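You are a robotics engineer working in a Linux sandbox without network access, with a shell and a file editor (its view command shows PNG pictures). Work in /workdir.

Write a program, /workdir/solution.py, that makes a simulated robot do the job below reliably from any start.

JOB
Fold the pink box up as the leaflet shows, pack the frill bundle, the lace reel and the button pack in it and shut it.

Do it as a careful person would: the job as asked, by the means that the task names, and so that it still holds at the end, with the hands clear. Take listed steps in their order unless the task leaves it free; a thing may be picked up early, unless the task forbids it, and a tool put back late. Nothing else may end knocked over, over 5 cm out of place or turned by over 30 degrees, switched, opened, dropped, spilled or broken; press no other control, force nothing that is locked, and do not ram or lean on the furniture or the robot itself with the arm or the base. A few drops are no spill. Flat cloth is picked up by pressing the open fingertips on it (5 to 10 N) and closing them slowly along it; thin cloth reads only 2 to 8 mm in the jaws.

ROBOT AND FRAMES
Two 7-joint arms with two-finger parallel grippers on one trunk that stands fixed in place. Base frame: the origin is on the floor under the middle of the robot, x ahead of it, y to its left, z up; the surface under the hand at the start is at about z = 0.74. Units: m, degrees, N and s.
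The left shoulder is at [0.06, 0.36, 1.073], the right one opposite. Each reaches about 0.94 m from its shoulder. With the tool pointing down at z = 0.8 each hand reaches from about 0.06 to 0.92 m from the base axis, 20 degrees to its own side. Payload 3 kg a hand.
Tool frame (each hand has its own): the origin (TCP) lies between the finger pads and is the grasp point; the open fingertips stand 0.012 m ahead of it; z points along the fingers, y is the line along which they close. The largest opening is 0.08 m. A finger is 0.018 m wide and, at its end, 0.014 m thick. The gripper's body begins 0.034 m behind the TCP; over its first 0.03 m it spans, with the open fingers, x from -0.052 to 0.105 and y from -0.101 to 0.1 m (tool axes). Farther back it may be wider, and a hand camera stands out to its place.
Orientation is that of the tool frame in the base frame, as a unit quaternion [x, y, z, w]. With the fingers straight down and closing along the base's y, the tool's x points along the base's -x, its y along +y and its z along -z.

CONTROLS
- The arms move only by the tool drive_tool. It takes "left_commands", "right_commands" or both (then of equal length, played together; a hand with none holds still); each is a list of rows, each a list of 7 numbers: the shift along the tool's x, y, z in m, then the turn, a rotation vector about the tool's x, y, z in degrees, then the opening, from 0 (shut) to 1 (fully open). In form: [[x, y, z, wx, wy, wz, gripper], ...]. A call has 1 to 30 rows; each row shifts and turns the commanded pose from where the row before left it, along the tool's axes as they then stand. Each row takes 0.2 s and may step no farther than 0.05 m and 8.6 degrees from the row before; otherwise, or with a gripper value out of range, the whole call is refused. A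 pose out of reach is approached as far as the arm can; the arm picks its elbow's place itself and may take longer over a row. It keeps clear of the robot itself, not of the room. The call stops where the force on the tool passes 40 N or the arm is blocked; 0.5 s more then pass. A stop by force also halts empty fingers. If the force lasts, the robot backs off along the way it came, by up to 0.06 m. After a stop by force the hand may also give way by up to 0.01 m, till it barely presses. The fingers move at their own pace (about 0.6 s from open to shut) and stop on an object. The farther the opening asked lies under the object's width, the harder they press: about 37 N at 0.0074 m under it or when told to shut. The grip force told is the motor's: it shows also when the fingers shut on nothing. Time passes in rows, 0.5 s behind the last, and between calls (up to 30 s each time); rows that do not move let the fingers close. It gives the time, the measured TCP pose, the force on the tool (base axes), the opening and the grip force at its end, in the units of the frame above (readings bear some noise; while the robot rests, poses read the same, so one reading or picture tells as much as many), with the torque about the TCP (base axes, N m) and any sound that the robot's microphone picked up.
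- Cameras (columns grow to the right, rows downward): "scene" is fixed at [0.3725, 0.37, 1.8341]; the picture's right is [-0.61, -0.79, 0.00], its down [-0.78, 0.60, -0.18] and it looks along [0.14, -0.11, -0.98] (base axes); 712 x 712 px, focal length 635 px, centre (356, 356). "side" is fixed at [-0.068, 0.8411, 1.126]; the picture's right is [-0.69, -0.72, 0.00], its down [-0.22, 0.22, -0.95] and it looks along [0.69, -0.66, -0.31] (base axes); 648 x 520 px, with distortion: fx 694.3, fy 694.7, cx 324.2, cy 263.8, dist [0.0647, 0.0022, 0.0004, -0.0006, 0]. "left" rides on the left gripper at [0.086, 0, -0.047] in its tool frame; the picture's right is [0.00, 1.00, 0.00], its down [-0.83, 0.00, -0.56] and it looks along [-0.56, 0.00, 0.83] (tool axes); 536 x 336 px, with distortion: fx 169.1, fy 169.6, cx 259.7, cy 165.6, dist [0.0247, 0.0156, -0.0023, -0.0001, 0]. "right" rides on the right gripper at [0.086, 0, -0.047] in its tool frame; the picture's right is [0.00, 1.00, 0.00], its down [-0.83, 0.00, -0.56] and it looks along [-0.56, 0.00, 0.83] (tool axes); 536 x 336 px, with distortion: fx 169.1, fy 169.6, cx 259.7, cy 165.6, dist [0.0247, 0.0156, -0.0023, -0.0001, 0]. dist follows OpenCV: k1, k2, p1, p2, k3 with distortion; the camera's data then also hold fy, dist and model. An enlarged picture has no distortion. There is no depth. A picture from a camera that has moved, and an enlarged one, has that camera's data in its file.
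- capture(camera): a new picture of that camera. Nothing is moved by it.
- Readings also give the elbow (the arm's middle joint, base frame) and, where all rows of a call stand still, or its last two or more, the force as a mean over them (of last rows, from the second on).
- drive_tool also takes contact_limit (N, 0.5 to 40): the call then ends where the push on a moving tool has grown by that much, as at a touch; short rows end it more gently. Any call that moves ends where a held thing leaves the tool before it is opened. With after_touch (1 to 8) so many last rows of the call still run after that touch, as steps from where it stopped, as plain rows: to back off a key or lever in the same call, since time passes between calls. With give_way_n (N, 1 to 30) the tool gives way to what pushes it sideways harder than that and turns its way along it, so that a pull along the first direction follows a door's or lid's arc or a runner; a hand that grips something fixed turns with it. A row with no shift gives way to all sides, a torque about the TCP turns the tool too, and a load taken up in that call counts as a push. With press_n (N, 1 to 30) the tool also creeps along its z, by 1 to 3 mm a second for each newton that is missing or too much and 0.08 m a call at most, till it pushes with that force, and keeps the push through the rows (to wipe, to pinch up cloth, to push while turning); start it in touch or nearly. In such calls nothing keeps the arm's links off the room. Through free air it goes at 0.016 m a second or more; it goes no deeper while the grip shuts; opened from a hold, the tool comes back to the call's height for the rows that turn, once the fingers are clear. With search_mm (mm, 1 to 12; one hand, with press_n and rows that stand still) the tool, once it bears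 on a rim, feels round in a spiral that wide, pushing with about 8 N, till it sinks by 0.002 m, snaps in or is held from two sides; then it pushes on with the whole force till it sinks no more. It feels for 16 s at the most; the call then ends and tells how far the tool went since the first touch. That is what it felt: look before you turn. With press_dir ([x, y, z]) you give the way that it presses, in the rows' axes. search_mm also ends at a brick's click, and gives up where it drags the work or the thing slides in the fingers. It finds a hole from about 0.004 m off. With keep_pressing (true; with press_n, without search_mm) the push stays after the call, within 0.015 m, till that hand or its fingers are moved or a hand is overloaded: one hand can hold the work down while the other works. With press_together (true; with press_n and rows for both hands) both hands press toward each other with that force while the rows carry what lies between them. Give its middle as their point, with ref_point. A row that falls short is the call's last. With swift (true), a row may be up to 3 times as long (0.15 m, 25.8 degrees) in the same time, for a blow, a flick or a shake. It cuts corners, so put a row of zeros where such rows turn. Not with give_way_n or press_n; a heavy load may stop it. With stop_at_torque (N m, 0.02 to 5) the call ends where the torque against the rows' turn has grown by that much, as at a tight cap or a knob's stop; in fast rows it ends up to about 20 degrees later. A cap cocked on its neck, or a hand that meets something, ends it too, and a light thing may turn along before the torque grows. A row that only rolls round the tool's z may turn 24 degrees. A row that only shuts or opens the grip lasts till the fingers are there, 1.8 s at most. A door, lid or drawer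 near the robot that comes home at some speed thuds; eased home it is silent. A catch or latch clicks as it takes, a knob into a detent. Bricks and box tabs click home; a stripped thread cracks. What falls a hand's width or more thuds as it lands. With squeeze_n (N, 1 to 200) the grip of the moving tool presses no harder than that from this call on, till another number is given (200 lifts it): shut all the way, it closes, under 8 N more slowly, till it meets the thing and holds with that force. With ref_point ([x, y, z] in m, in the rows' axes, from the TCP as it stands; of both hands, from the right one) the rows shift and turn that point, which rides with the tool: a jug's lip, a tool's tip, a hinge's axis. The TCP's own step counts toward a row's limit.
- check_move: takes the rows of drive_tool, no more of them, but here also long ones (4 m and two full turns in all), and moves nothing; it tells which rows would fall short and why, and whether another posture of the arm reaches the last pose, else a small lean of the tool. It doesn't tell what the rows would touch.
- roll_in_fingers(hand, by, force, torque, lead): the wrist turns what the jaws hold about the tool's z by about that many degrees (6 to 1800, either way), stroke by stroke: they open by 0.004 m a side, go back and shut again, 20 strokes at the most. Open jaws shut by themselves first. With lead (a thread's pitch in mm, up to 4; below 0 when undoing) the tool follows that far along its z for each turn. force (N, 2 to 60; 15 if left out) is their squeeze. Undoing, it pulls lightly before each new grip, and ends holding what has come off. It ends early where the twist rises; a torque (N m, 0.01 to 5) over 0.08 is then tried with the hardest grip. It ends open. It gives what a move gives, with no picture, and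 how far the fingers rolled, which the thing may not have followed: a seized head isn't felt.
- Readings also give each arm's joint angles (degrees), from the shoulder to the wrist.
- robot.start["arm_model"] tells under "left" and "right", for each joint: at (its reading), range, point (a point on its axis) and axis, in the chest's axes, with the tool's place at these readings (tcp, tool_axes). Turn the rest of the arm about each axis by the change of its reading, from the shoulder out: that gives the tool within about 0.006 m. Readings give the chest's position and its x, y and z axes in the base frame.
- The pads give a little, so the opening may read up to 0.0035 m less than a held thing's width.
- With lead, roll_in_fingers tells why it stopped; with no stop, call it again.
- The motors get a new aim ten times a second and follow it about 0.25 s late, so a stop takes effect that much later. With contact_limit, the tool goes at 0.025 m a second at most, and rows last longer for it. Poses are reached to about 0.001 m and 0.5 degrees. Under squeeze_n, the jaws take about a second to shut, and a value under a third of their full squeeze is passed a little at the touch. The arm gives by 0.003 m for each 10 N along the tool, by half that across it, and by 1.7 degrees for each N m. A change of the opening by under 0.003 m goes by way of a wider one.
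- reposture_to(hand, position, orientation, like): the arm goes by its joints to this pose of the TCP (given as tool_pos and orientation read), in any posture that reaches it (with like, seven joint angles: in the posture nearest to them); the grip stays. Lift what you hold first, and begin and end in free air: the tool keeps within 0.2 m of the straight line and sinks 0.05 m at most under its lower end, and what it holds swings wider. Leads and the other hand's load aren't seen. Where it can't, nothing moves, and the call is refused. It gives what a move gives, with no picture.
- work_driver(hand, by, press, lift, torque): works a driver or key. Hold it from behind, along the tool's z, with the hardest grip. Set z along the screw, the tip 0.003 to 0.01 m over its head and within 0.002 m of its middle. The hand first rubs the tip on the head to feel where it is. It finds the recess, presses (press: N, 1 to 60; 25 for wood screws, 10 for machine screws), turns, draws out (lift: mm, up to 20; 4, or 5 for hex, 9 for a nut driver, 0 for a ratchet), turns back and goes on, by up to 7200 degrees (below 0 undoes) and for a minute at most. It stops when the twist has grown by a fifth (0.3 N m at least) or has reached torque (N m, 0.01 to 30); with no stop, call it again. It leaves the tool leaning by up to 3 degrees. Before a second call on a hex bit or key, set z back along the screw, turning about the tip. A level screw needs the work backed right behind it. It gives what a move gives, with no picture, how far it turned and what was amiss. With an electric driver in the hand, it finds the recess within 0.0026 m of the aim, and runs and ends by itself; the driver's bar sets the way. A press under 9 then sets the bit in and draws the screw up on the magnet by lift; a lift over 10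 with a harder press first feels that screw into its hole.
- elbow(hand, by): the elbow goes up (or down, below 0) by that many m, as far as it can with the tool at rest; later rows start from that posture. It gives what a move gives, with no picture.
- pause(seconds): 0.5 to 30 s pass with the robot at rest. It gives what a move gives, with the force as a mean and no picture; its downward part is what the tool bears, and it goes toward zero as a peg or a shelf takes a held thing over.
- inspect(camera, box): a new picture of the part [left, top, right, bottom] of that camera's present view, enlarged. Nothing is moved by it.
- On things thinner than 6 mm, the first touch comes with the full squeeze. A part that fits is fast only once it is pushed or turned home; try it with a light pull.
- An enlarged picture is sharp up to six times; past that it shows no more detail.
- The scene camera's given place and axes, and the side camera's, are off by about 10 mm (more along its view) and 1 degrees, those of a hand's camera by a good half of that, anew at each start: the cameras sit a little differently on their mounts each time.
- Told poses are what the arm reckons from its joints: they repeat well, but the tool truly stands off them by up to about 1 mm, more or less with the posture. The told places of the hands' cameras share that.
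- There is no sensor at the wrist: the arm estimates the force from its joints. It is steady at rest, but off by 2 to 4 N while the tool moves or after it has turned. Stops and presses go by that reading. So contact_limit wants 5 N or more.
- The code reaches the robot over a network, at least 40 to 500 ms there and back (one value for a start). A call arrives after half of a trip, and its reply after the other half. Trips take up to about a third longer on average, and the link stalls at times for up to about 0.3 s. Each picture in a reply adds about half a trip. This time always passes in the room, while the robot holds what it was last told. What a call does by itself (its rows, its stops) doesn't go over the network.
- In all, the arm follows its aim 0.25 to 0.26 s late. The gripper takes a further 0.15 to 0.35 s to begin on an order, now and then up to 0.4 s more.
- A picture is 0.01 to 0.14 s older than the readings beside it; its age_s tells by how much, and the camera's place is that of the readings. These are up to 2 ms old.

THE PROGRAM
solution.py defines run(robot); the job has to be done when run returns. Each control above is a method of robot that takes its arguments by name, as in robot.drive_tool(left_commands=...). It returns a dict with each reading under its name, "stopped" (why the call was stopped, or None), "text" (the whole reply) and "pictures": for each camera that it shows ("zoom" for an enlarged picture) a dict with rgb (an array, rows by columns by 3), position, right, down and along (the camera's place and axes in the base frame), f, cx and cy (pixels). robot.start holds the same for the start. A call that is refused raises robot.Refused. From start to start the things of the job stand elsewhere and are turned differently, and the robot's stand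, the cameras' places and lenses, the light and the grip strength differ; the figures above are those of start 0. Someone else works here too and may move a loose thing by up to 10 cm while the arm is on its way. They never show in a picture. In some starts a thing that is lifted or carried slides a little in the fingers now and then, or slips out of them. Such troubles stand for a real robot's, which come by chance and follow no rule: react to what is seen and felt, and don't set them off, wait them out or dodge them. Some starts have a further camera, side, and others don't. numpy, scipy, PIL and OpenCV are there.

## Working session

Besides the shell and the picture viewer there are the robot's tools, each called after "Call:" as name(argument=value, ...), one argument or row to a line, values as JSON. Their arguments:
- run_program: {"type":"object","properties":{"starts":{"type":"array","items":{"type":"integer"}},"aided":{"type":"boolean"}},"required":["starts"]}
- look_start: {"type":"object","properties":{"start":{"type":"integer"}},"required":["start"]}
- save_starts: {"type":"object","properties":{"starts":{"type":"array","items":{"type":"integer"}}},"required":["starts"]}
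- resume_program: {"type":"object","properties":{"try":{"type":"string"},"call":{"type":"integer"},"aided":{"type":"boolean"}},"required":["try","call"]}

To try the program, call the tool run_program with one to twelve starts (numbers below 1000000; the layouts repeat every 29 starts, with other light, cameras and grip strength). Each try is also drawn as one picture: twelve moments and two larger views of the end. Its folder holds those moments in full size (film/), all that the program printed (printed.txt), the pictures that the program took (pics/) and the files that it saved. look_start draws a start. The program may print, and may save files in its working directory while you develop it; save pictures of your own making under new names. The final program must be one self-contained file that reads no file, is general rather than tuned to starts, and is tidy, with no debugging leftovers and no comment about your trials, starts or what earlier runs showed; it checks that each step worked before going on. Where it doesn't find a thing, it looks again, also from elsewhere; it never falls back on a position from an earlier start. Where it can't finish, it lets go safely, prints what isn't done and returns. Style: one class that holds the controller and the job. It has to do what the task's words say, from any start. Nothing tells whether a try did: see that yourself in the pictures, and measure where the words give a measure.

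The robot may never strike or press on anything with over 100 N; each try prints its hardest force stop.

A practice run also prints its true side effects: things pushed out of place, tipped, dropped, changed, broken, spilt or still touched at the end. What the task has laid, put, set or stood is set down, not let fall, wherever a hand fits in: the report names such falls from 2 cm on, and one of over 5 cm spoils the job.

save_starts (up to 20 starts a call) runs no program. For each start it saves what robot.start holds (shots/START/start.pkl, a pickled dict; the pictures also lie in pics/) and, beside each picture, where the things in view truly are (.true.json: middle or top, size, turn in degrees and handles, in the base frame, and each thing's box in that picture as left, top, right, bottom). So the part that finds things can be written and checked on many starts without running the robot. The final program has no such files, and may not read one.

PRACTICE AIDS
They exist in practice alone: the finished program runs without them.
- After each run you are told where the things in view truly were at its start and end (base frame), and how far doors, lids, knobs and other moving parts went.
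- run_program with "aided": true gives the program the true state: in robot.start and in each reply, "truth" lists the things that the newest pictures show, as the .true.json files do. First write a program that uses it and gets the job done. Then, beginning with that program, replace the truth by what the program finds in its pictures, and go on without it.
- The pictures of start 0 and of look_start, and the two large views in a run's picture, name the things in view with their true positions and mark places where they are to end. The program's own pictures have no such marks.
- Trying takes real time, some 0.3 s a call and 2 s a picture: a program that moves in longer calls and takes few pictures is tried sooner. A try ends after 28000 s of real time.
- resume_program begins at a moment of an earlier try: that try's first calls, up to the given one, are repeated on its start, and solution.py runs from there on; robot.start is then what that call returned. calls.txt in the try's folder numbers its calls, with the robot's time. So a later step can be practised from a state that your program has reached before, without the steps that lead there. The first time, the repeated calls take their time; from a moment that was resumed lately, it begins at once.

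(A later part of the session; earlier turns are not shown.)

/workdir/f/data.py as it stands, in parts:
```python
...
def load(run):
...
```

```bash
cd /workdir && cat w/lib2.py w/front.py w/flap.py
```

```text
import numpy as np, pickle
from scipy.spatial.transform import Rotation as Rot
np.set_printoptions(precision=1, suppress=True, linewidth=200)
def sin(a): return np.sin(np.radians(a))
def cos(a): return np.cos(np.radians(a))
def V(*a): return np.array(a,float)
def rot(axis,a): return Rot.from_rotvec(np.array(axis,float)*a,degrees=True).as_matrix()
SH={'right side':'Rs','left side':'Ls','right front ear':'Rfe','left front ear':'Lfe','right back ear':'Rbe','left back ear':'Lbe','front wall':'fw','wall top':'wt','inner wall':'iw','back wall':'bw','lid':'lid','lid flap':'flap','right lid wing':'Rw','left lid wing':'Lw'}
DN=V(0,0,-1); EX=V(1,0,0); EY=V(0,1,0); EZ=V(0,0,1)
class Dev:
    def __init__(s, robot):
        s.r=robot; s.last=robot.start; s.n=0; s.cmd={}; s.g={}; s.T={}; s.fresh=set(); s.cams={}
        if 'left_tool_pos' not in s.last: s.last=robot.pause(seconds=0.5)
        for h in ('left','right'):
            s.sync(h); s.g[h]=s.last[h+'_finger_gap']*1000
            if s.last[h+'_finger_force']>10: s.g[h]=0
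        s.upd(s.last); s.arm={'F':'left','L':'right'}
    def upd(s,r):
        t=r.get('truth'); s.fresh=set()
        for th in (t['things'] if isinstance(t,dict) else t or []):
            s.T[th['name']]=th; s.fresh.add(th['name'])
    def setbox(s,x,y,yaw):
        s.o=V(x,y,0.74); s.yaw=yaw; s.B=rot(EZ,yaw)
    def truebox(s,look=True):
        if look: s.upd(s.r.capture(camera='scene'))
        T=s.T; b=T['pink box']; a=b['yaw']
        for m,n in (('pink box back wall','pink box front wall'),('pink box right side','pink box left side')):
            if m in s.fresh and n in s.fresh:
                v=np.array(T[m]['pivot'])-T[n]['pivot']; a=np.degrees(np.arctan2(v[1],v[0]))-(0 if 'side' in m else 90); break
        s.setbox(b['centre'][0],b['centre'][1],a); print('box at',s.o[:2].round(4).tolist(),round(a%360,1),s.ang())
    def now(s,k): return s.T['pink box '+{v:k for k,v in SH.items()}[k]]['now']
    def sync(s,h):
        s.cmd[h]=(np.array(s.last[h+'_tool_pos']),Rot.from_quat(s.last[h+'_orientation']).as_matrix())
    def P(s,tip,z=DN,x=EX,g=None):
        z=s.B@z; z=z/np.linalg.norm(z); x=s.B@x; x=x-z*(x@z); x/=np.linalg.norm(x)
        return s.o+(s.B@np.array(tip,float)-12*z)/1000, np.column_stack([x,np.cross(z,x),z]), g
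    def tip(s,h):
        h=s.arm.get(h,h); p=np.array(s.last[h+'_tool_pos']);R=Rot.from_quat(s.last[h+'_orientation']).as_matrix()
        return s.B.T@((p-s.o)*1000+12*R[:,2])
    def here(s,a,d=(0,0,0),g=None):
        p,R=s.cmd[s.arm[a]]; return p+s.B@np.array(d,float)/1000,R,g
    def gap(s,a): return s.last[s.arm[a]+'_finger_gap']*1000
    def rows(s,h,wps,step,turn):
        p,R=s.cmd[h]; g=s.g[h]; out=[]
        for q,Q,g2 in wps:
            g=g if g2 is None else g2
            rv=Rot.from_matrix(R.T@Q).as_rotvec(degrees=True)
            n=max(1,int(np.ceil(max(np.linalg.norm(q-p)*1000/step,np.linalg.norm(rv)/turn)-1e-6)))
            out+=[(p+(q-p)*i/n,R@Rot.from_rotvec(rv*i/n,degrees=True).as_matrix(),g) for i in range(1,n+1)]
            p,R=q,Q
        return out
    def go(s,tag='',step=45,turn=8,still=0,F=None,L=None,**kw):
        P={s.arm[a]:s.rows(s.arm[a],w,step,turn) for a,w in (('F',F),('L',L)) if w}
        n=max(len(v) for v in P.values())+still; bad=False
        for v in P.values(): v+= [v[-1]]*(n-len(v))
        for i in range(0,n,30):
            a={}
            for h,v in P.items():
                p,R=s.cmd[h]; rows=[]
                for q,Q,g in v[i:i+30]:
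                    rows.append([float(x) for x in (*(R.T@(q-p)),*Rot.from_matrix(R.T@Q).as_rotvec(degrees=True),min(1,max(0,g/80)))]); p,R=q,Q
                s.cmd[h]=(p,R); s.g[h]=g; a[h+'_commands']=rows
            s.last=s.r.drive_tool(**a,**kw); s.upd(s.last); s.n+=1
            ex=[l for l in s.last['text'].split('\n') if not l.startswith(('t:','left_','right_','chest','left joints','right joints','stop'))]
            if ex: print('   !!',' / '.join(ex)[:300])
            bad=any('short' in l for l in ex) or bool(s.last['stopped'])
            if bad or 'press_n' in kw:
                for h in (('left','right') if s.last['stopped'] else P): s.sync(h)
                if bad: break
        if tag or bad: s.show(tag,list(P))
        return not bad
    def wait(s,t,tag=''):
        s.last=s.r.pause(seconds=t); s.upd(s.last)
        if tag: s.show(tag,[])
    def ang(s):
        o=' '.join(f"{v}={s.T['pink box '+k]['now']:.0f}" for k,v in SH.items() if 'pink box '+k in s.fresh and abs(s.T['pink box '+k]['now'])>0.9)
        if 'pink box' in s.fresh:
            b=s.T['pink box']; d=s.B.T@(np.array(b['centre'])-s.o)*1000
            o+=f" |{d[0]:.0f},{d[1]:.0f},{d[2]:.0f} y{(b['yaw']-s.yaw+180)%360-180:.0f} t{b['tilt']:.0f}"
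        return o
    def show(s,tag,hs=('left','right')):
        r=s.last; o=f"{tag}:"; f=lambda v:','.join('%.0f'%x for x in v).replace('-0,','0,')
        for h in hs:
            e=s.B.T@(np.array(r[h+'_tool_pos'])-s.cmd[h][0])*1000
            o+=f" {h[0]}({f(s.tip(h))})"+(f" e({f(e)})" if np.abs(e).max()>1.6 else '')+f" F({f(s.B.T@np.array(r[h+'_contact_force']))}) g{r[h+'_finger_gap']*1000:.1f}"
        print(o,s.ang(),(r['stopped'] or '')[:75])
    def zoom(s,cam,p=(0,0,40),half=200):
        if cam not in s.cams or cam in ('left','right'): s.cams[cam]=s.r.start.get('pictures',{}).get(cam) or s.r.capture(camera=cam)['pictures'][cam]
        c=s.cams[cam]; q=s.o+s.B@np.array(p,float)/1000-c['position']; z=q@c['along']
        u=q@c['right']/z*c['f']+c['cx']; v=q@c['down']/z*c['f']+c['cy']; d=half/1000/z*c['f']
        H,Wd=c['rgb'].shape[:2]; e=d*H/Wd
        r=s.r.inspect(camera=cam,box=[int(max(0,u-d)),int(max(0,v-e)),int(min(Wd,u+d)),int(min(H,v+e))]); s.upd(r)
        return r['pictures']['zoom']
CAM={'F':-EY,'L':EY}; END={'F':-1,'L':1}; OTHER={'F':'L','L':'F'}
def corner(th,lean,L,lap):
    """finger's leading corner (out, up) from the hinge for a panel at th, finger leaning out by lean"""
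    u=V(cos(th),sin(th)); n=V(sin(th),-cos(th))
    if th+lean<90: return L*u+1.33*n-lap*V(sin(lean),cos(lean))
    return (L-lap)*u+1.33*n
def squeeze(d,top=80,r0=46):
    def P(s,th,r,dz=0): return d.P((s*(110.5+r*cos(th)),25*s,1+dz+r*sin(th)),g=80)
    def both(seq,tag='',**kw): return d.go(tag,F=[P(-1,*q) for q in seq],L=[P(1,*q) for q in seq],**kw)
    d.go(F=[d.P((-165,-25,150))],L=[d.P((200,100,200))])
    both([(0,58,60),(0,58,10)]); both([(0,58)],step=3); both([(0,r0)],step=1.5)
    both([(a,r0-max(0,a-64)/5) for a in range(8,top+1,8)],'arc'); d.wait(4)
    both([(top-15,48),(top-30,54),(top-45,62),(top-45,75,80)],'rel',step=20)
def side_grip(d,a,s,th=90,r=37,y=None,g=None,dz=0,lean=0):
    u=V(s*cos(th),0,sin(th)); y=50*END[a] if y is None else y; z=-u*cos(lean)-END[a]*EY*sin(lean)
    return d.P(V(s*101.5,y,1.33+dz)+r*u,z,CAM[a],g)
def park(d,a,g=None): return d.P((0,260*END[a],200),DN,CAM[a],g)
def grip(d,a,s,th=90,r=37,y=None,lean=0):
    d.go(**{a:[side_grip(d,a,s,90,110,y,44,lean=lean),side_grip(d,a,s,th,70,y,lean=lean)]})
    d.go(**{a:[side_grip(d,a,s,th,r,y,lean=lean)]},step=15)
    d.go(**{a:[d.here(a,g=0)]})
    if d.gap(a)<1: d.show('MISSED'); raise SystemExit
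def let_go(d,a):
    d.go(**{a:[d.here(a,g=30)]}); d.go(**{a:[d.here(a,(0,0,70))]})
def turn_side(d,a,s,t0,t1,r,y=None,tag=''):
    d.go(tag,**{a:[side_grip(d,a,s,t,r,y) for t in np.linspace(t0,t1,int(abs(t1-t0)/7)+2)]})
def fold_ear(d,a,s,top=145,hold=4,sig=85):
    e=END[a]; lean=8
    def P(ph,dz=0,r=40):
        u=V(-s*sin(ph),e*cos(ph)); n=V(s*cos(ph),e*sin(ph))
        c=V(s*(101.5+38*cos(sig)),e*78.3)+r*u+(1.33+14*abs(n[0])+9*abs(n[1]))*n
        return d.P((c[0],c[1],35+dz),DN-e*EY*sin(lean),CAM[a],0)
    d.go(**{a:[P(-12,70),P(-12)]},step=30)
    d.go('swept',**{a:[P(p) for p in np.linspace(0,top,11)]},step=12); d.wait(hold)
    d.go('ear',**{a:[P(p) for p in np.linspace(top-15,65,5)]+[P(65,70)]},step=20)
def sides(d):
    squeeze(d)
    d.go(F=[park(d,'F')]); d.truebox()
    grip(d,'L',1,54,31,0)
    turn_side(d,'L',1,54,90,35,0)
    d.go(L=[d.here('L',g=8)]); d.go(L=[side_grip(d,'L',1,85,39,0)]); d.go('regrip',L=[d.here('L',g=0)])
    turn_side(d,'L',1,85,132,39,0,'over'); d.wait(10); turn_side(d,'L',1,132,85,39,0)
    d.setbox(0.47,0.08,180)
    d.go('carry',L=[d.here('L',(0,0,3)),side_grip(d,'L',1,85,39,0,dz=3),side_grip(d,'L',1,85,39,0)],step=15,turn=3)
    d.truebox()
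    grip(d,'F',-1,54,39,0)
    let_go(d,'L'); d.go(L=[park(d,'L')])
    turn_side(d,'F',-1,54,132,39,0,'over'); d.wait(10); turn_side(d,'F',-1,132,80,39,0)
    let_go(d,'F')
def ears(d):
    for s in (-1,1):
        for a in 'LF':
            h=OTHER[a]
            d.go(**{a:[d.P((s*100,160*END[a],130),DN,CAM[a])]}); d.truebox()
            grip(d,h,s,85,36,lean=15)
            fold_ear(d,a,s)
            let_go(d,h)
    d.go(F=[park(d,'F')],L=[park(d,'L')]); d.truebox()
def pitched(d,pose,p,pivot):
    Q=d.B@rot(EX,p)@d.B.T; c=d.o+d.B@np.array(pivot,float)/1000
    return c+Q@(pose[0]-c),Q@pose[1],pose[2]
def front(d,look=lambda:0):
    d.truebox()
    d.go(L=[side_grip(d,'L',1,90,110,45,44,lean=12),side_grip(d,'L',1,82,70,45,lean=12)])
    d.go(L=[side_grip(d,'L',1,82,36,45,lean=12)],step=15); d.go(L=[d.here('L',g=0)])
    hold=side_grip(d,'L',1,90,36,45,lean=12); piv=(0,81.5,0); X=-20; G=36
    def A(c,lean,g=G):
        c=c-(14+g/2)*V(cos(lean),sin(lean))
        return d.P((X,c[0],c[1]),V(0,sin(lean),-cos(lean)),EX,g)
    def lift(th,out=0,dz=0):
        lean=np.interp(th,[0,60,100],[30,25,15]); c=corner(th,lean,109.7,15)
        return A(V(-81.5-c[0]-out,1.33+c[1]+dz),lean)
    d.go(L=[hold]); d.go('pitch',L=[pitched(d,hold,-14,piv)],turn=3)
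    d.go(F=[pitched(d,lift(0,20,80),-14,piv),pitched(d,lift(0,20),-14,piv)],step=30)
    d.go('under',F=[pitched(d,lift(0),-14,piv)],step=8); look()
    ks=np.linspace(0,1,9)[1:]
    d.go('level',L=[pitched(d,hold,-14*(1-k),piv) for k in ks],F=[pitched(d,lift(42*k),-14*(1-k),piv) for k in ks])
    d.go('up',F=[lift(t) for t in np.linspace(42,96,10)]); look()
    def roll(psi,r):
        u=lambda a:V(-cos(a),sin(a))
        c=V(-81.5,54.33)+6.8*u(90+(psi-90)/2)+r*u(psi)+1.33*V(-sin(psi),-cos(psi))
        return A(c,np.interp(psi,[100,170],[15,0]))
    d.go('roll',F=[roll(p,r) for p,r in zip(np.linspace(105,175,8),np.linspace(35,27,8))],step=8); look()
    J=lambda g,z:d.P((X,-84+g/2,z),DN,EX,g)
    d.go('over',F=[d.P((X,-72,57),DN,EX,G),d.P((X,-72,46),DN,EX,G)],step=4)
    d.go('down',F=[J(G,40),J(G,25)],step=4)
    def K(g,z,lean=0,cmd=None):
        c=V(-83,z)+g/2*V(cos(lean),sin(lean))
        return d.P((X,c[0],c[1]),V(0,sin(lean),-cos(lean)),EX,g if cmd is None else cmd)
    d.go('low',F=[K(g,z) for g,z in ((32,22),(28,18),(24,14))],still=3)
    d.go('shut',F=[K(14,14,0,0)],still=4)
    d.go('rock',F=[K(12,14,10,0)],turn=4); d.go('rock',F=[K(10,14,-8,0),K(10,14,0,0)],turn=4)
def flap2(d,look):
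    piv=(0,-83,0); hold=wall_grip(d)
    def K(th,zc,g=None,r=14):
        cy=-83+np.sqrt(370.7**2-zc**2)
        return d.P((20,cy+r*cos(th),1.33+zc+r*sin(th)),V(0,-cos(th),-sin(th)),EX,g)
    d.go('pitch',F=[pitched(d,hold,10,piv)],turn=3)
    d.go(L=[K(45,130,72,90),K(45,48,72,60)]); look()
    d.go('in',L=[K(45,48)],step=15); look()
    d.go('pinch',L=[K(45,48,0)],still=3); look()
    ks=np.linspace(0,1,7)[1:]
    d.go('level',F=[pitched(d,hold,10*(1-k),piv) for k in ks],L=[K(45+30*k,48*(1-k)) for k in ks]); look()
    d.go('over',L=[K(t,0) for t in (82,89,96,103,108)]); d.wait(6)
    d.go('back',L=[K(t,0) for t in (100,92,84,76,68,62)])
    d.go(L=[K(62,0,20)],still=2); d.go('off',L=[K(62,0,20,70),K(62,100,20,70)])
```

```bash
cd /workdir && cat w/lid.py w/close.py w/close2.py w/close3.py w/e15.py w/e16.py w/e17.py w/mk.sh
```

```text
def wall_grip(d,z=14,g=None,dy=0,X=-20): return d.P((X,-78.1+dy,z),DN,EX,g)
def flap(d,look):
    def P(th,r,dz=0,lean=0): return d.P((0,287.7+9*cos(lean)+r*cos(th),1+dz+r*sin(th)-9*sin(lean)),V(0,-sin(lean),-cos(lean)),EY,80)
    d.go(L=[P(0,51,100),P(0,51,10)]); d.go(L=[P(0,51)],step=3)
    d.go('sq',L=[P(0,41)],F=[wall_grip(d,dy=3)],step=1.5)
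    ths=list(range(8,97,8))
    d.go('flap',L=[P(t,np.interp(t,[0,90],[41,40.5])) for t in ths],F=[wall_grip(d,dy=np.interp(t,[40,80],[3,0])) for t in ths]); look()
    d.wait(5)
    d.go('rel',L=[P(80,41),P(62,44),P(45,52),P(40,60),P(40,60,100)],step=20)
def wings(d,look):
    def P(s,th,r,dz=0): return d.P((s*(106.2+r*cos(th)),226,1+dz+r*sin(th)),g=36)
    def both(seq,tag='',**kw): return d.go(tag,F=[P(-1,*q) for q in seq],L=[P(1,*q) for q in seq],**kw)
    both([(0,50,130)]); both([(0,50,10)]); both([(0,50)],step=3); both([(0,39.3)],'sq',step=1.5)
    both([(a,39.3+a/80) for a in range(8,81,8)],'arc'); look(); d.wait(4)
    both([(65,42),(50,47),(35,54),(35,60,110)],'rel',step=20)
    d.go(L=[d.P((100,350,200),DN,EY,0)],F=[d.P((-50,100,150),DN,-EY,80)]); d.truebox()
    if min(d.now('Rw'),d.now('Lw'))<33: return
    d.go(F=[d.P((0,145,70),DN,-EY),d.P((0,145,8),DN,-EY)],step=25); d.go('press',F=[d.P((0,145,-3.5),DN,-EY)],step=1.5)
    for s in (1,-1):
        def Q(th,out=0,dz=0):
            c=corner(th,0,43.6,10); return d.P((s*(97.2+c[0]+14+out),250,1.33+c[1]+dz),DN-EY*sin(8),EY,0)
        d.go(L=[Q(38,8,90),Q(38,8)],step=30)
        d.go('swept',L=[Q(t) for t in np.linspace(38,150,12)],step=10); d.wait(8)
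        d.go('back',L=[Q(t) for t in np.linspace(135,70,5)]+[Q(70,0,80)],step=25)
    look(); d.go(F=[d.here('F',(0,0,120))])
U=lambda a:V(cos(a),sin(a)); N=lambda a:V(sin(a),-cos(a))
def fold(b,l): return V(81.5,1.33)+53.2*U(b)+153*U(b+l)
def rear(d,c,lean,G,X=20):
    c=c+(14+G/2)*V(cos(lean),-sin(lean))
    return d.P((X,c[0],c[1]),V(0,-sin(lean),-cos(lean)),EX,G)
def on_flap(d,b,l,G,r=20,out=0,dz=0,f=58):
    a=b+l+f
    return rear(d,fold(b,l)+r*U(a)+1.33*N(a)+V(out,dz),np.interp(b+l,[40,105],[25,10]),G)
def hold_front(d):
    d.go(F=[wall_grip(d,120,36,X=-40),wall_grip(d,70,X=-40)]); d.go(F=[wall_grip(d,30,X=-40)],step=20); d.go('hold',F=[d.here('F',g=0)])
def raise_back(d,look):
    d.truebox(); hold_front(d)
    d.go(L=[on_flap(d,0,0,0,20,14,120),on_flap(d,0,0,0,20,14)],step=30); d.go(L=[on_flap(d,0,0,0,20,3)],step=5)
    d.go('raise',L=[on_flap(d,b,min(b/2,16),0) for b in np.linspace(3,90,20)]); look(); d.wait(6)
    d.go('back',L=[on_flap(d,b,l,0) for b,l in ((80,10),(70,5),(60,0),(50,0),(40,0))])
def close(d,look):
    G=68
    d.go(L=[on_flap(d,38,0,G)],still=4)
    d.go('upright',L=[on_flap(d,b,l,G,10) for b,l in ((50,0),(60,4),(70,8),(80,12),(90,18))],step=15)
    d.go(F=[d.here('F',g=30)]); d.go(F=[d.here('F',(0,0,35)),d.P((-20,-200,130),DN,EX),tuck(d,-150,120)])
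    def on_fold(l):
        K=fold(90,l); return rear(d,V(K[0]-9,K[1]+1.5+max(0,9*np.tan(np.radians(32-l)))),0,G)
    d.go('down',L=[on_fold(l) for l in range(24,61,4)],step=12); look()
    def on_lid(s,al,lean):
        c=V(81.5,54.53)+s*U(180-al)+1.33*N(180-al)
        return rear(d,c+14*V(-cos(lean),sin(lean)),lean,G)
    def straddle(al):
        B=V(83.3,42); p=V(81.5,54.53)+1.33*N(180-al); u=U(180-al); q=p-B
        s=-q@u+np.sqrt((q@u)**2-q@q+G*G); v=p+s*u-B
        return on_lid(s,al,np.degrees(np.arctan2(v[1],-v[0])))
    lead=lambda s,lean:rear(d,V(81.5,54.53)+s*U(150)+1.33*N(150),lean,G)
    d.go('slide',L=[lead(148,4)]+[lead(s,np.interp(s,[70,140],[29,6])) for s in range(140,69,-10)]+[straddle(30)],step=10,turn=4); look()
    d.go(F=[tuck(d,-105,104)],step=20)
    d.go('tuck',F=[tuck(d,y,z) for y,z in ((-88,102),(-80,94),(-72,87),(-64,82))],step=5); look()
    seq=((27,-64,75),(24,-64,68),(21,-65,66),(18,-67,66),(16,-68,66),(13.5,-69,66))
    d.go('enter',L=[straddle(a) for a,_,_ in seq],F=[tuck(d,y,z) for _,y,z in seq]); look()
    d.go(F=[tuck(d,-80,68),tuck(d,-150,120)],step=15)
    d.go('shut',L=[straddle(a) for a in (10,7,4,1,-1.5)]); d.wait(8,'held')
    d.go('off',L=[d.here('L',(0,5,3)),d.here('L',(0,20,100))],step=10); look()
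    d.wait(30,'30s')
def tuck(d,y,z,lean=25): return d.P((0,y-9*cos(lean),z-9*sin(lean)),V(0,sin(lean),-cos(lean)),-EY,60)
XL=-10
def tuck(d,y,z,lean=35,g=70): return d.P((0,y-9*cos(lean),z-9*sin(lean)),V(0,sin(lean),-cos(lean)),-EY,g)
def press_top(d):
    d.go(F=[tuck(d,-100,140),tuck(d,-66,75)],step=30); d.go('top',F=[tuck(d,-66,60)],step=2)
def rear(d,c,lean,G,X=XL):
    c=c+(14+G/2)*V(cos(lean),-sin(lean))
    return d.P((X,c[0],c[1]),V(0,-sin(lean),-cos(lean)),EX,G)
def raise_back(d,look):
    d.truebox(); press_top(d)
    d.go(L=[on_flap(d,0,0,0,20,70,120),on_flap(d,0,0,0,20,30)],step=30); d.go(L=[on_flap(d,0,0,0,20,3)],step=8)
    d.go('raise',L=[on_flap(d,b,min(b/2,12),0) for b in np.linspace(3,88,20)]); look(); d.wait(6)
    print(d.last['left_joint angles'],d.last['right_joint angles'])
    d.go('back',L=[on_flap(d,b,l,0) for b,l in ((80,10),(70,5),(60,0),(50,0),(40,0))]+[on_flap(d,40,0,0,20,50)])
    d.truebox()
def close(d,look):
    G=68
    def on_back(b,l,s=128,out=0):
        c=V(81.5,1.33)+53.2*U(b)+s*U(b+l)+(1.33+out)*N(b+l)
        return rear(d,c,np.interp(180-b-l,[30,50,90,135],[20,28,40,58]),np.interp(b,[55,80],[0,G]))
    d.go(L=[on_back(42,0,out=40),on_back(42,0,out=10)],step=25)
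    d.go('upright',L=[on_back(b,l) for b,l in ((48,0),(54,1),(60,3),(66,5),(72,8),(78,11),(84,15),(88,20),(90,26),(90,32))],step=15); look()
    d.go('stop',F=[tuck(d,-66,66),tuck(d,-83,55),tuck(d,-83,44)],step=6)
    d.go('down',L=[on_back(90,l) for l in range(36,58,3)],step=12); look()
    d.go(F=[tuck(d,-115,50)],L=[on_back(90,60),on_back(90,63)],step=12)
    def on_lid(s,al,lean):
        c=V(81.5,54.53)+s*U(180-al)+1.33*N(180-al)
        return rear(d,c+14*V(-cos(lean),sin(lean)),lean,G)
    def straddle(al):
        B=V(83.3,42); p=V(81.5,54.53)+1.33*N(180-al); u=U(180-al); q=p-B
        s=-q@u+np.sqrt((q@u)**2-q@q+G*G); v=p+s*u-B
        return on_lid(s,al,np.degrees(np.arctan2(v[1],-v[0])))
    lead=lambda s,lean:rear(d,V(81.5,54.53)+s*U(153)+1.33*N(153),lean,G)
    d.go('slide',L=[lead(s,np.interp(s,[70,128],[26,20])) for s in np.linspace(118,70,6)]+[straddle(27)],step=10,turn=4); look()
    d.go(F=[tuck(d,-115,100),tuck(d,-100,104)],step=20)
    d.go('tuck',F=[tuck(d,y,z) for y,z in ((-88,100),(-80,94),(-72,88),(-64,82))],step=5); look()
    seq=((24,-64,75),(21,-65,71),(18,-66,69),(16,-67,69),(13.5,-68,69))
    d.go('enter',L=[straddle(a) for a,_,_ in seq],F=[tuck(d,y,z) for _,y,z in seq]); look()
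    d.go(F=[tuck(d,-80,71),tuck(d,-150,120)],step=15)
    d.go('shut',L=[straddle(a) for a in (10,7,4,1,-1.5)]); d.wait(8,'held')
    d.go('off',L=[d.here('L',(0,5,3)),d.here('L',(0,20,100))],step=10); look()
    d.wait(30,'30s')
def close(d,look):
    G=68
    def jaws(c,lean,g,at):
        c=c+at*V(cos(lean),-sin(lean))
        return d.P((XL,c[0],c[1]),V(0,-sin(lean),-cos(lean)),EX,g)
    def vee(b,l,out=0):
        a=b+l; g=np.interp(a,[50,100],[72,50])
        return jaws(fold(b,l)-28*U(a)+(1.33+out)*N(a),min(58,150-a),g,-g/2)
    d.go(L=[vee(42,0,50),vee(42,0,10)],step=25)
    d.go('upright',L=[vee(b,l) for b,l in ((48,0),(54,1),(60,3),(66,5),(72,8),(78,11),(84,14),(88,17),(90,22))],step=15); look()
    d.go('free',F=[tuck(d,-66,72),tuck(d,-130,100),tuck(d,-230,130)],step=35)
    d.go('down',L=[vee(90,l) for l in np.linspace(26,68,11)],step=12); look()
    lid=lambda s,al=22,dy=0:V(81.5+dy,54.53)+s*U(180-al)+1.33*N(180-al)
    def straddle(al,dy=8):
        B=V(83.3+dy,42); p=lid(0,al,dy); u=U(180-al); q=p-B
        s=-q@u+np.sqrt((q@u)**2-q@q+G*G); v=p+s*u-B
        return jaws(B,np.degrees(np.arctan2(v[1],-v[0])),G,-G/2)
    d.go('lean',L=[jaws(lid(125),22,50,-25),jaws(lid(111),40,50,-39)],step=10,turn=6)
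    d.go('back',L=[jaws(lid(60),40,50,-39)],step=10)
    d.go('swap',L=[jaws(lid(60),22,50,-39),jaws(lid(138),18,50,39)],step=10,turn=4)
    d.go('slide',L=[jaws(lid(74),18,G,G/2+14),straddle(21)],step=10,turn=4); look()
    T=lambda y,z:tuck(d,y+8,z)
    d.go(F=[T(-130,102)],step=20)
    d.go('tuck',F=[T(y,z) for y,z in ((-100,102),(-88,95),(-78,86),(-66,80))],step=5); look()
    seq=((19,-66,76),(17,-67,72),(15,-67,69),(13,-68,69),(11,-69,69))
    d.go('enter',L=[straddle(a) for a,_,_ in seq],F=[T(y,z) for _,y,z in seq]); look()
    d.go('away',F=[T(-85,72),T(-110,110)],step=15)
    d.go('shut',L=[straddle(a) for a in (8,5,2,0)])
    d.go(F=[T(-45,100),T(-45,75)],step=15); d.go('press',F=[T(-45,63)],step=3); d.wait(8,'held')
    d.go('off',L=[d.here('L',(0,5,3)),d.here('L',(0,20,100))],step=10)
    d.go('off',F=[T(-45,80),T(-100,150)],step=15); look()
    d.wait(30,'30s')
def run(robot):
    d=Dev(robot); d.setbox(0.47,0.083,179.6); d.g['left']=0; d.g['right']=0; X=-20
    d.zoom('scene',(0,50,30),260); show=d.show; d.show=lambda *a,**k:None
    def K(g,z,lean=0,cmd=None):
        c=V(-83,z)+g/2*V(cos(lean),sin(lean))
        return d.P((X,c[0],c[1]),V(0,sin(lean),-cos(lean)),EX,g if cmd is None else cmd)
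    d.go(F=[K(12,14,10,0)],turn=4); d.go(F=[K(10,14,-8,0)],turn=4);d.go(F=[K(10,14,0,0)],turn=4)
    let_go(d,'L'); d.go(L=[park(d,'L')])
    d.setbox(0.47,0.18,180); d.go(F=[d.here('F',(0,0,2)),wall_grip(d,16),wall_grip(d)],step=15); d.truebox()
    d.show=show; flap2(d,lambda:d.zoom('side',(0,200,50),200)); d.show=lambda *a,**k:None
    d.go(F=[d.here('F',g=30)]); d.go(F=[d.here('F',(0,0,120))]); d.truebox()
    wings(d,lambda:0); d.show=show
    d.go(F=[park(d,'F')],L=[d.P((0,400,200),DN,EX)]); d.truebox()
def run(robot):
    d=Dev(robot); d.setbox(0.469,0.174,180)
    look=lambda:d.zoom('side',(0,30,100),200)
    raise_back(d,look); close(d,look)
def run(robot):
    d=Dev(robot); d.setbox(0.47,0.174,180); d.cmd['left']=tuck(d,-66,60)[:2]
    d.zoom('scene'); look=lambda:d.zoom('side',(0,30,100),200)
    close(d,look)
#!/bin/sh
cd /workdir; cat w/lib2.py "$@" > solution.py; python3 -m py_compile solution.py
```

View /workdir/w/leaf.png

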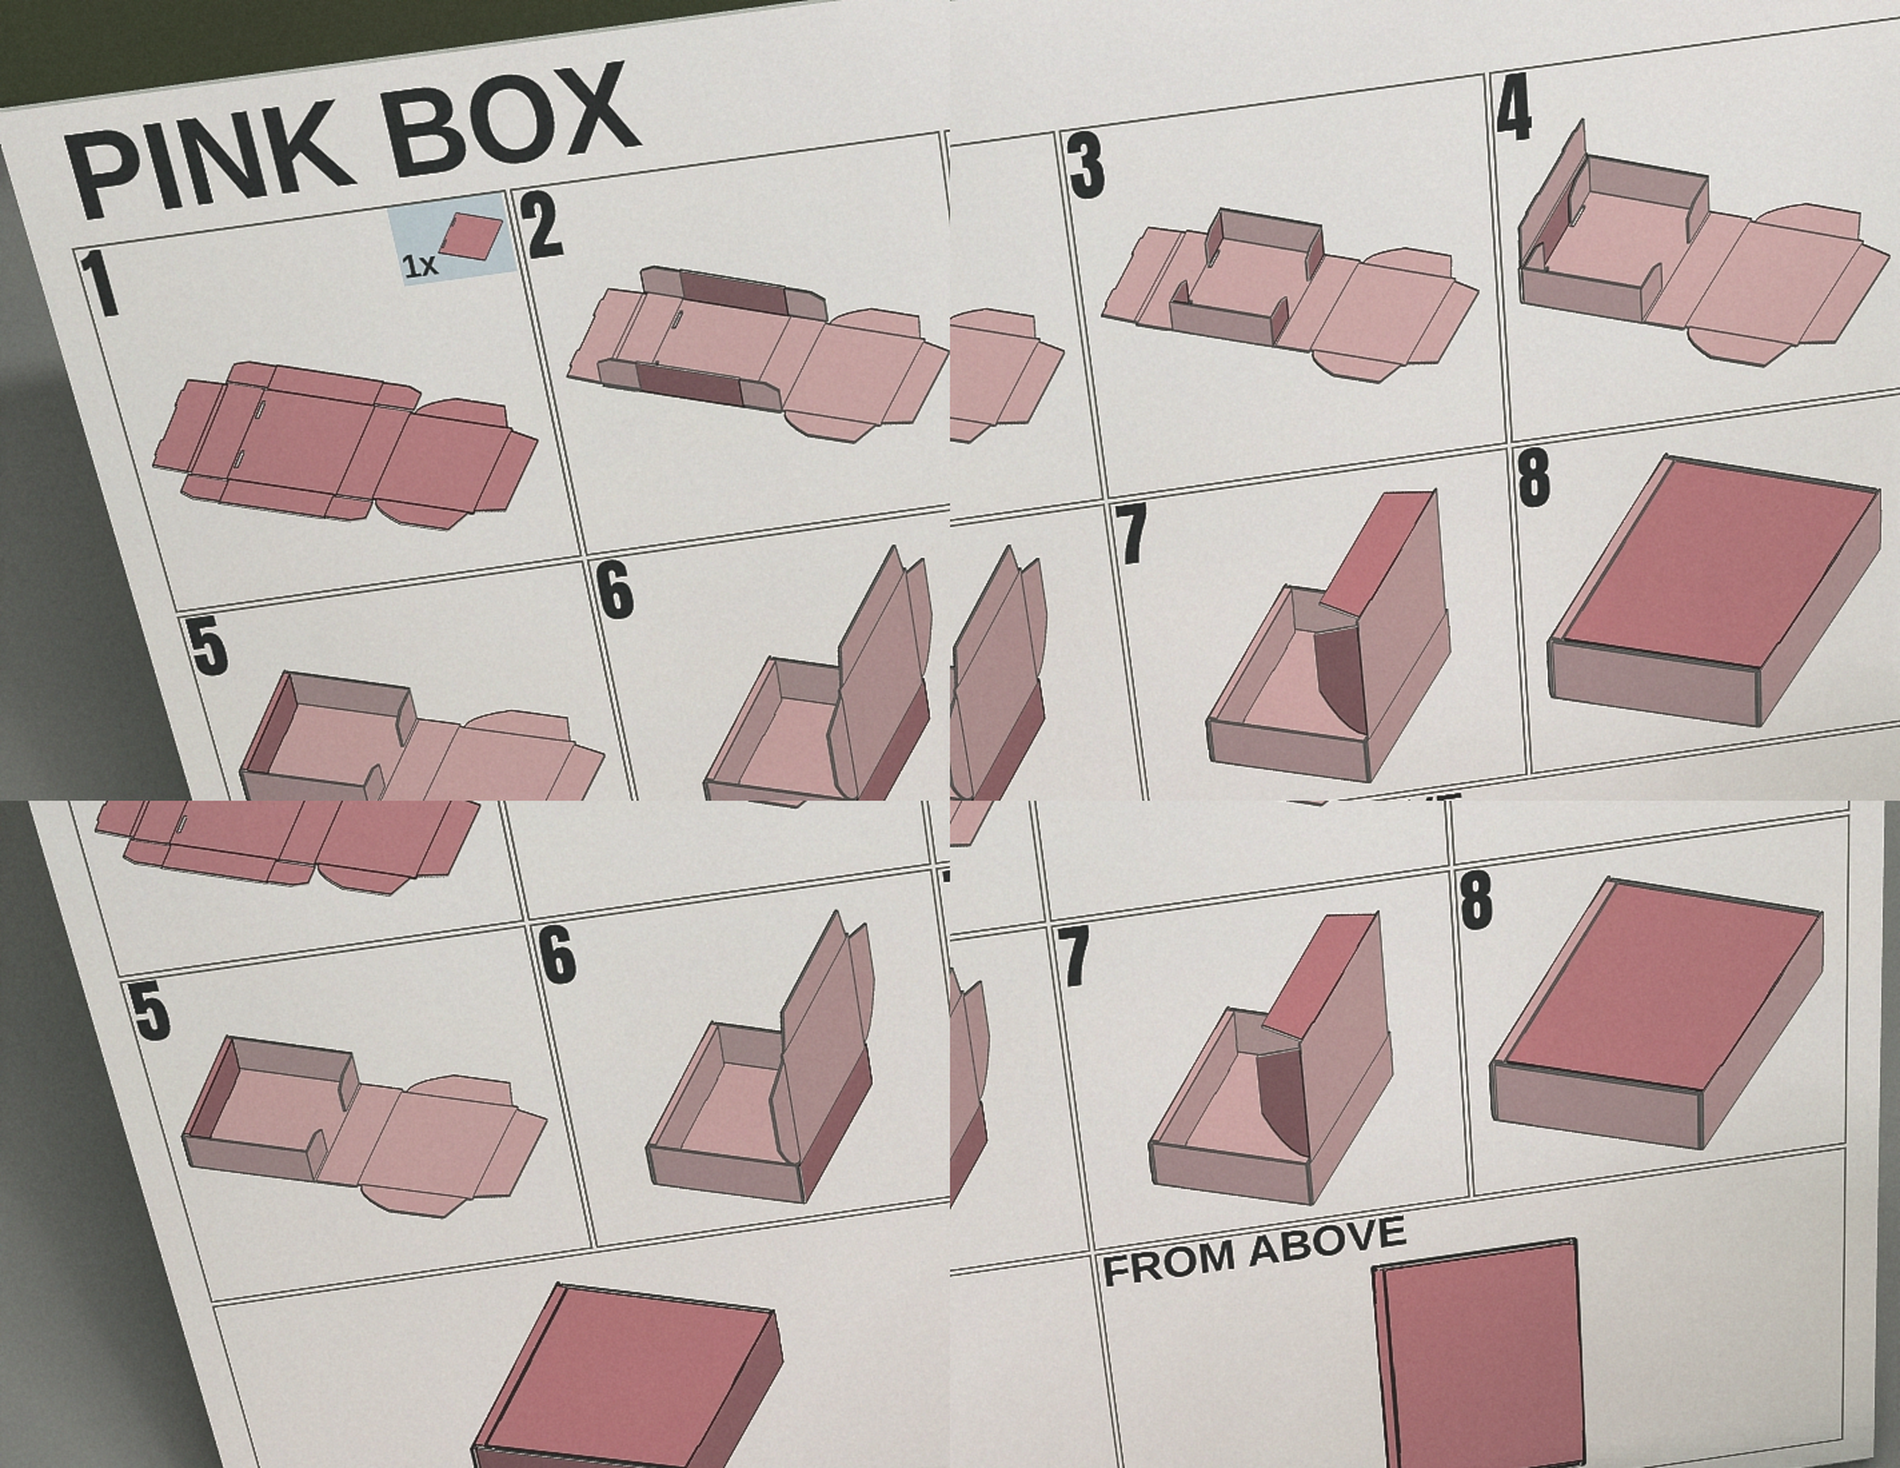

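```bash
cd /workdir && cat f/data.py f/off.py f/p1.py f/t4.py; cat w/v.py; ls shots | tr '\n' ' '; ls shots/0 shots/0/pics
```

```text
import glob,pickle,numpy as np
from PIL import Image
def load(run):
    log=pickle.load(open(run+'/log.pkl','rb'))
    fs=[f for f in sorted(glob.glob(run+'/pics/*.png')) if not f.split('/')[-1].startswith('000')]
    assert len(fs)==len(log),(len(fs),len(log))
    for e,f in zip(log,fs):
        e['pic']['rgb']=np.array(Image.open(f).convert('RGB')); t=e['truth']
        e['T']={x['name']:x for x in ((t['things'] if isinstance(t,dict) else t) or [])}
    return log
# offline harness: builds a BoxPacker on logged pictures
import sys; sys.path.insert(0,'/workdir/f')
from data import *
import cv2
src=''.join(open('/workdir/f/'+f+'.py').read() for f in ('a_head','a2_model','b_motion','c_vision','d_survey'))
exec(compile(src,'sol','exec'))
np.set_printoptions(precision=1,suppress=True,linewidth=200)
class Fake:
    def __init__(s,log): s.log=log; s.start=log[0]['reading']
    def capture(s,camera): return {'pictures':{camera:s.cur['pic']}}
def make(run):
    L=load(run); r=Fake(L); b=BoxPacker(r)
    def view(e):
        r.cur=e; b.reading=e['reading']; return b.take(e['cam'])
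    T={}
    for e in L: T.update(e['T'])
    return b,L,view,T
def save(rows): Image.fromarray(np.vstack([np.hstack(r) for r in rows])).save('/workdir/w/v.png')
def g8(x): 
    o=np.repeat((np.nan_to_num(x)*255).astype(np.uint8)[...,None],3,-1); o[np.isnan(x)]=(0,0,120); return o
def truebox(T):
    b=T['pink box']; a=b['yaw']
    for m,n in (('pink box lid flap','pink box inner wall'),('pink box back wall','pink box front wall')):
        if m in T and n in T and (abs(T[m]['now'])<1 and abs(T[n]['now'])<1 or 'back' in m):
            v=np.array(T[m]['pivot'])-T[n]['pivot']; a=np.degrees(np.arctan2(v[1],v[0]))-90; break
    return vec(b['centre'][0]*1000,b['centre'][1]*1000,a)
def err(s,t): return np.r_[s[:2]-t[:2],wrap(s[2]-t[2])]
def draw(b,thing,state,v,rgb,k=2):
    im=cv2.resize(rgb,None,fx=k,fy=k,interpolation=cv2.INTER_CUBIC)
    pts,pl,n,seen,sh=b.contour(thing,state,v,3); px=b.project(v,b.placed(thing,state,pts,pl))
    for p,s in zip(px,sh): cv2.circle(im,tuple(np.round((p+.5)*k-.5).astype(int)),1,(0,255,0) if abs(s)<1.3 else (255,255,0) if s==s else (255,0,0),-1)
    return im

import pickle
def run(robot):
    b=BoxPacker(robot); log=[]
    def snap(cam,tag):
        r=robot.capture(camera=cam); p=dict(r['pictures'][cam]); p.pop('rgb')
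        log.append(dict(tag=tag,cam=cam,pic=p,truth=r.get('truth'),reading={k:v for k,v in b.reading.items() if k not in('pictures','truth','arm_model')}))
        t=r['truth']; return {x['name']:x for x in (t['things'] if isinstance(t,dict) else t)}
    J=lambda:print(*[np.round(b.reading[h+'_joint angles']).astype(int) for h in HANDS])
    try:
        b.move_both(*[[b.pose((50,a*450,290),-EZ+0.25*EX)] for a in (FRONT,LID)])
        J()
        T=snap('scene','survey'); snap('left','survey'); snap('right','survey'); c=T['pink box']
        mid=np.array(c['centre'][:2])*1000+70*vec(-sin(c['yaw']),cos(c['yaw']))
        b.set_frame((np.clip(mid[0],470,600),mid[1],180))
        b.move_both(*[[b.pose((40,a*190,230))] for a in (FRONT,LID)])
        snap('left','A'); snap('right','A')
        b.move_both(*[[b.pose((0,a*170,200),camera=a*EY)] for a in (FRONT,LID)])
        snap('left','B'); snap('right','B')
        J()
    except RuntimeError as e: print('ERR',e,b.reading['text'][-300:])
    pickle.dump(log,open('log.pkl','wb'))
exec(open('/workdir/f/off.py').read())
import time
ims=[]
for run in sorted(glob.glob(sys.argv[1] if len(sys.argv)>1 else 'runs/033*')):
    b,L,view,T=make(run); t=truebox(T); t0=time.time()
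    V=[view(e) for e in L[:7]]; q=[V[1],V[2],V[0]]+V[3:] if L[0]['cam']=='scene' else V[:]
    b.move_pair=lambda *a,**k:None; b.take=lambda c:q.pop(0)
    views=b.survey(); o=f"{run[-7:]} box {err(b.box,t)} t{time.time()-t0:.1f}"; t0=time.time()
    S=[]; fi=b.find_item
    def f(*a): r=fi(*a); S.append(b.score); return r
    b.find_item=f; b.seek=lambda n:b.items.update({n:vec(0,0,0)}); b.map_table(views)
    for name,x in zip(ITEMS,S):
        s=b.items[name]; tt=vec(*T[name]['centre'][:2],0)*1000
        o+=f" | {name[:5]} {np.r_[s[:2]-tt[:2],wrap(s[2]-T[name]['yaw'],180)*(name!='lace reel')]} {x:.2f}"
    print(o,'edge',b.edge,'t %.1f'%(time.time()-t0))
    sc=views[2]; px=b.project(sc,MAP); im=np.nan_to_num(np.stack([b.sample(sc['rgb'][...,c],px) for c in range(3)],-1)*130).clip(0,255)
    im[b.bare]=im[b.bare]*0.6+(0,90,0); ims.append(cv2.resize(im[::-1,::-1].astype(np.uint8),None,fx=1.6,fy=1.6))
ims+=[ims[0]*0]*(-len(ims)%3); save([ims[i:i+3] for i in range(0,len(ims),3)])
import sys,glob,os
from PIL import Image,ImageDraw
a=sys.argv[1:]+[None]*5
run=sorted(glob.glob('/workdir/runs/*'))[-1] if a[0] in (None,'-') else glob.glob('/workdir/runs/%s*'%a[0])[0]
cols=int(a[1] or 2); W=int(a[2] or 500)
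fs=sorted(glob.glob(run+'/pics/*.png'))
if not os.environ.get('ALL'): fs=[f for f in fs if 'zoom' in f]
fs=fs[int(a[3] or 0):int(a[4]) if a[4] else None]
ims=[Image.open(f).convert('RGB') for f in fs]; ims=[i.resize((W,i.height*W//i.width)) for i in ims]
rows=[ims[i:i+cols] for i in range(0,len(ims),cols)]
M=Image.new('RGB',(W*min(cols,len(ims)),sum(max(i.height for i in r) for r in rows))); y=0;k=0
for r in rows:
    for j,i in enumerate(r):
        M.paste(i,(j*W,y)); ImageDraw.Draw(M).text((j*W+3,y+2),os.path.basename(fs[k])[:-4],fill=(255,255,0)); k+=1
    y+=max(i.height for i in r)
M.save('/workdir/w/v.png'); print(run,len(fs))
0 1 10 11 12 13 14 15 16 17 18 19 2 20 21 22 23 24 25 26 27 28 3 4 5 6 7 8 9 shots/0:
pics
start.pkl

shots/0/pics:
000_left.json
000_left.png
000_left.true.json
000_right.json
000_right.png
000_right.true.json
000_scene.json
000_scene.png
000_scene.true.json
000_side.json
000_side.png
000_side.true.json
```

```bash
cd /workdir && python3 - <<'E'
import json,glob
for s in range(29):
    T={}
    for f in glob.glob(f'shots/{s}/pics/*.true.json'):
        t=json.load(open(f))
        for x in (t['things'] if isinstance(t,dict) else t): T[x['name']]=x
    o=f'{s:2d}'
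    for n,x in T.items():
        if n.startswith('pink box '): continue
    for n in ['pink box','frill bundle','lace reel','button pack']+sorted(k for k in T if not k.startswith('pink box') and k not in('frill bundle','lace reel','button pack')):
        if n not in T: continue
        x=T[n]; c=x.get('centre') or x.get('top')
        o+=f" {n[:7]}({c[0]*1000:.0f},{c[1]*1000:.0f}"+(f",{x.get('yaw',0)%360:.0f})" if n=='pink box' else ')')
    print(o)
E
```

```text
 0 pink bo(589,255,166) frill b(509,540) lace re(628,-276) button (641,-136)
 1 pink bo(589,149,172) frill b(434,408) lace re(454,-420) button (606,-362) box lea(867,87)
 2 pink bo(623,76,193) frill b(584,382) lace re(452,-215) button (633,-432)
 3 pink bo(549,118,178) frill b(517,480) lace re(446,-406) button (524,-302)
 4 pink bo(536,170,180) frill b(490,570) lace re(389,-344) button (488,-236) box lea(817,24)
 5 pink bo(501,164,175) frill b(463,423) lace re(442,-303) button (609,-188)
 6 pink bo(583,63,159) frill b(505,394) lace re(683,-401) button (737,-233)
 7 pink bo(570,13,182) frill b(475,329) lace re(471,-384) button (427,-512)
 8 pink bo(456,122,190) frill b(570,399) lace re(532,-313) button (334,-263) box lea(774,105)
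 9 pink bo(565,156,149) frill b(526,456) lace re(509,-227) button (643,-340)
10 pink bo(682,25,173) frill b(607,262) lace re(665,-520) button (507,-533)
11 pink bo(634,146,168) frill b(491,358) lace re(527,-444) button (677,-449)
12 pink bo(527,117,181) frill b(369,333) lace re(513,-315) button (411,-267)
13 pink bo(474,97,170) frill b(342,371) lace re(342,-343) button (434,-367) pink sc(695,458)
14 pink bo(583,102,167) frill b(549,468) lace re(625,-324) button (593,-420)
15 pink bo(461,-80,24) frill b(507,340) lace re(499,-544) button (400,-470) box lea(815,-66) yellow (672,-544)
16 pink bo(584,206,189) frill b(424,434) lace re(445,-236) button (568,-343) yellow (772,-394)
17 pink bo(494,89,185) frill b(465,439) lace re(533,-470) button (352,-351) pink sc(695,458) yellow (672,-494)
18 pink bo(415,22,203) frill b(479,272) lace re(300,-320) button (475,-490) box lea(805,-58) pink sc(695,408)
19 pink bo(558,111,200) frill b(580,538) lace re(603,-418) button (489,-382)
20 pink bo(426,130,200) frill b(494,364) lace re(596,-277) button (466,-290) box lea(744,97) pink sc(695,508)
21 pink bo(508,60,187) frill b(563,357) lace re(699,-279) button (554,-369)
22 pink bo(518,87,187) frill b(516,363) lace re(420,-374) button (553,-329)
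23 pink bo(513,79,182) frill b(502,461) lace re(406,-344) button (568,-331) box lea(806,107)
24 pink bo(599,122,198) frill b(477,345) lace re(698,-280) button (477,-159)
25 pink bo(686,84,170) frill b(619,407) lace re(651,-430) button (493,-326)
26 pink bo(462,58,191) frill b(602,291) lace re(659,-253) button (457,-342)
27 pink bo(474,26,198) frill b(519,344) lace re(522,-373) button (497,-494) yellow (722,-544)
28 pink bo(511,177,192) frill b(444,420) lace re(365,-267) button (317,-103)
```

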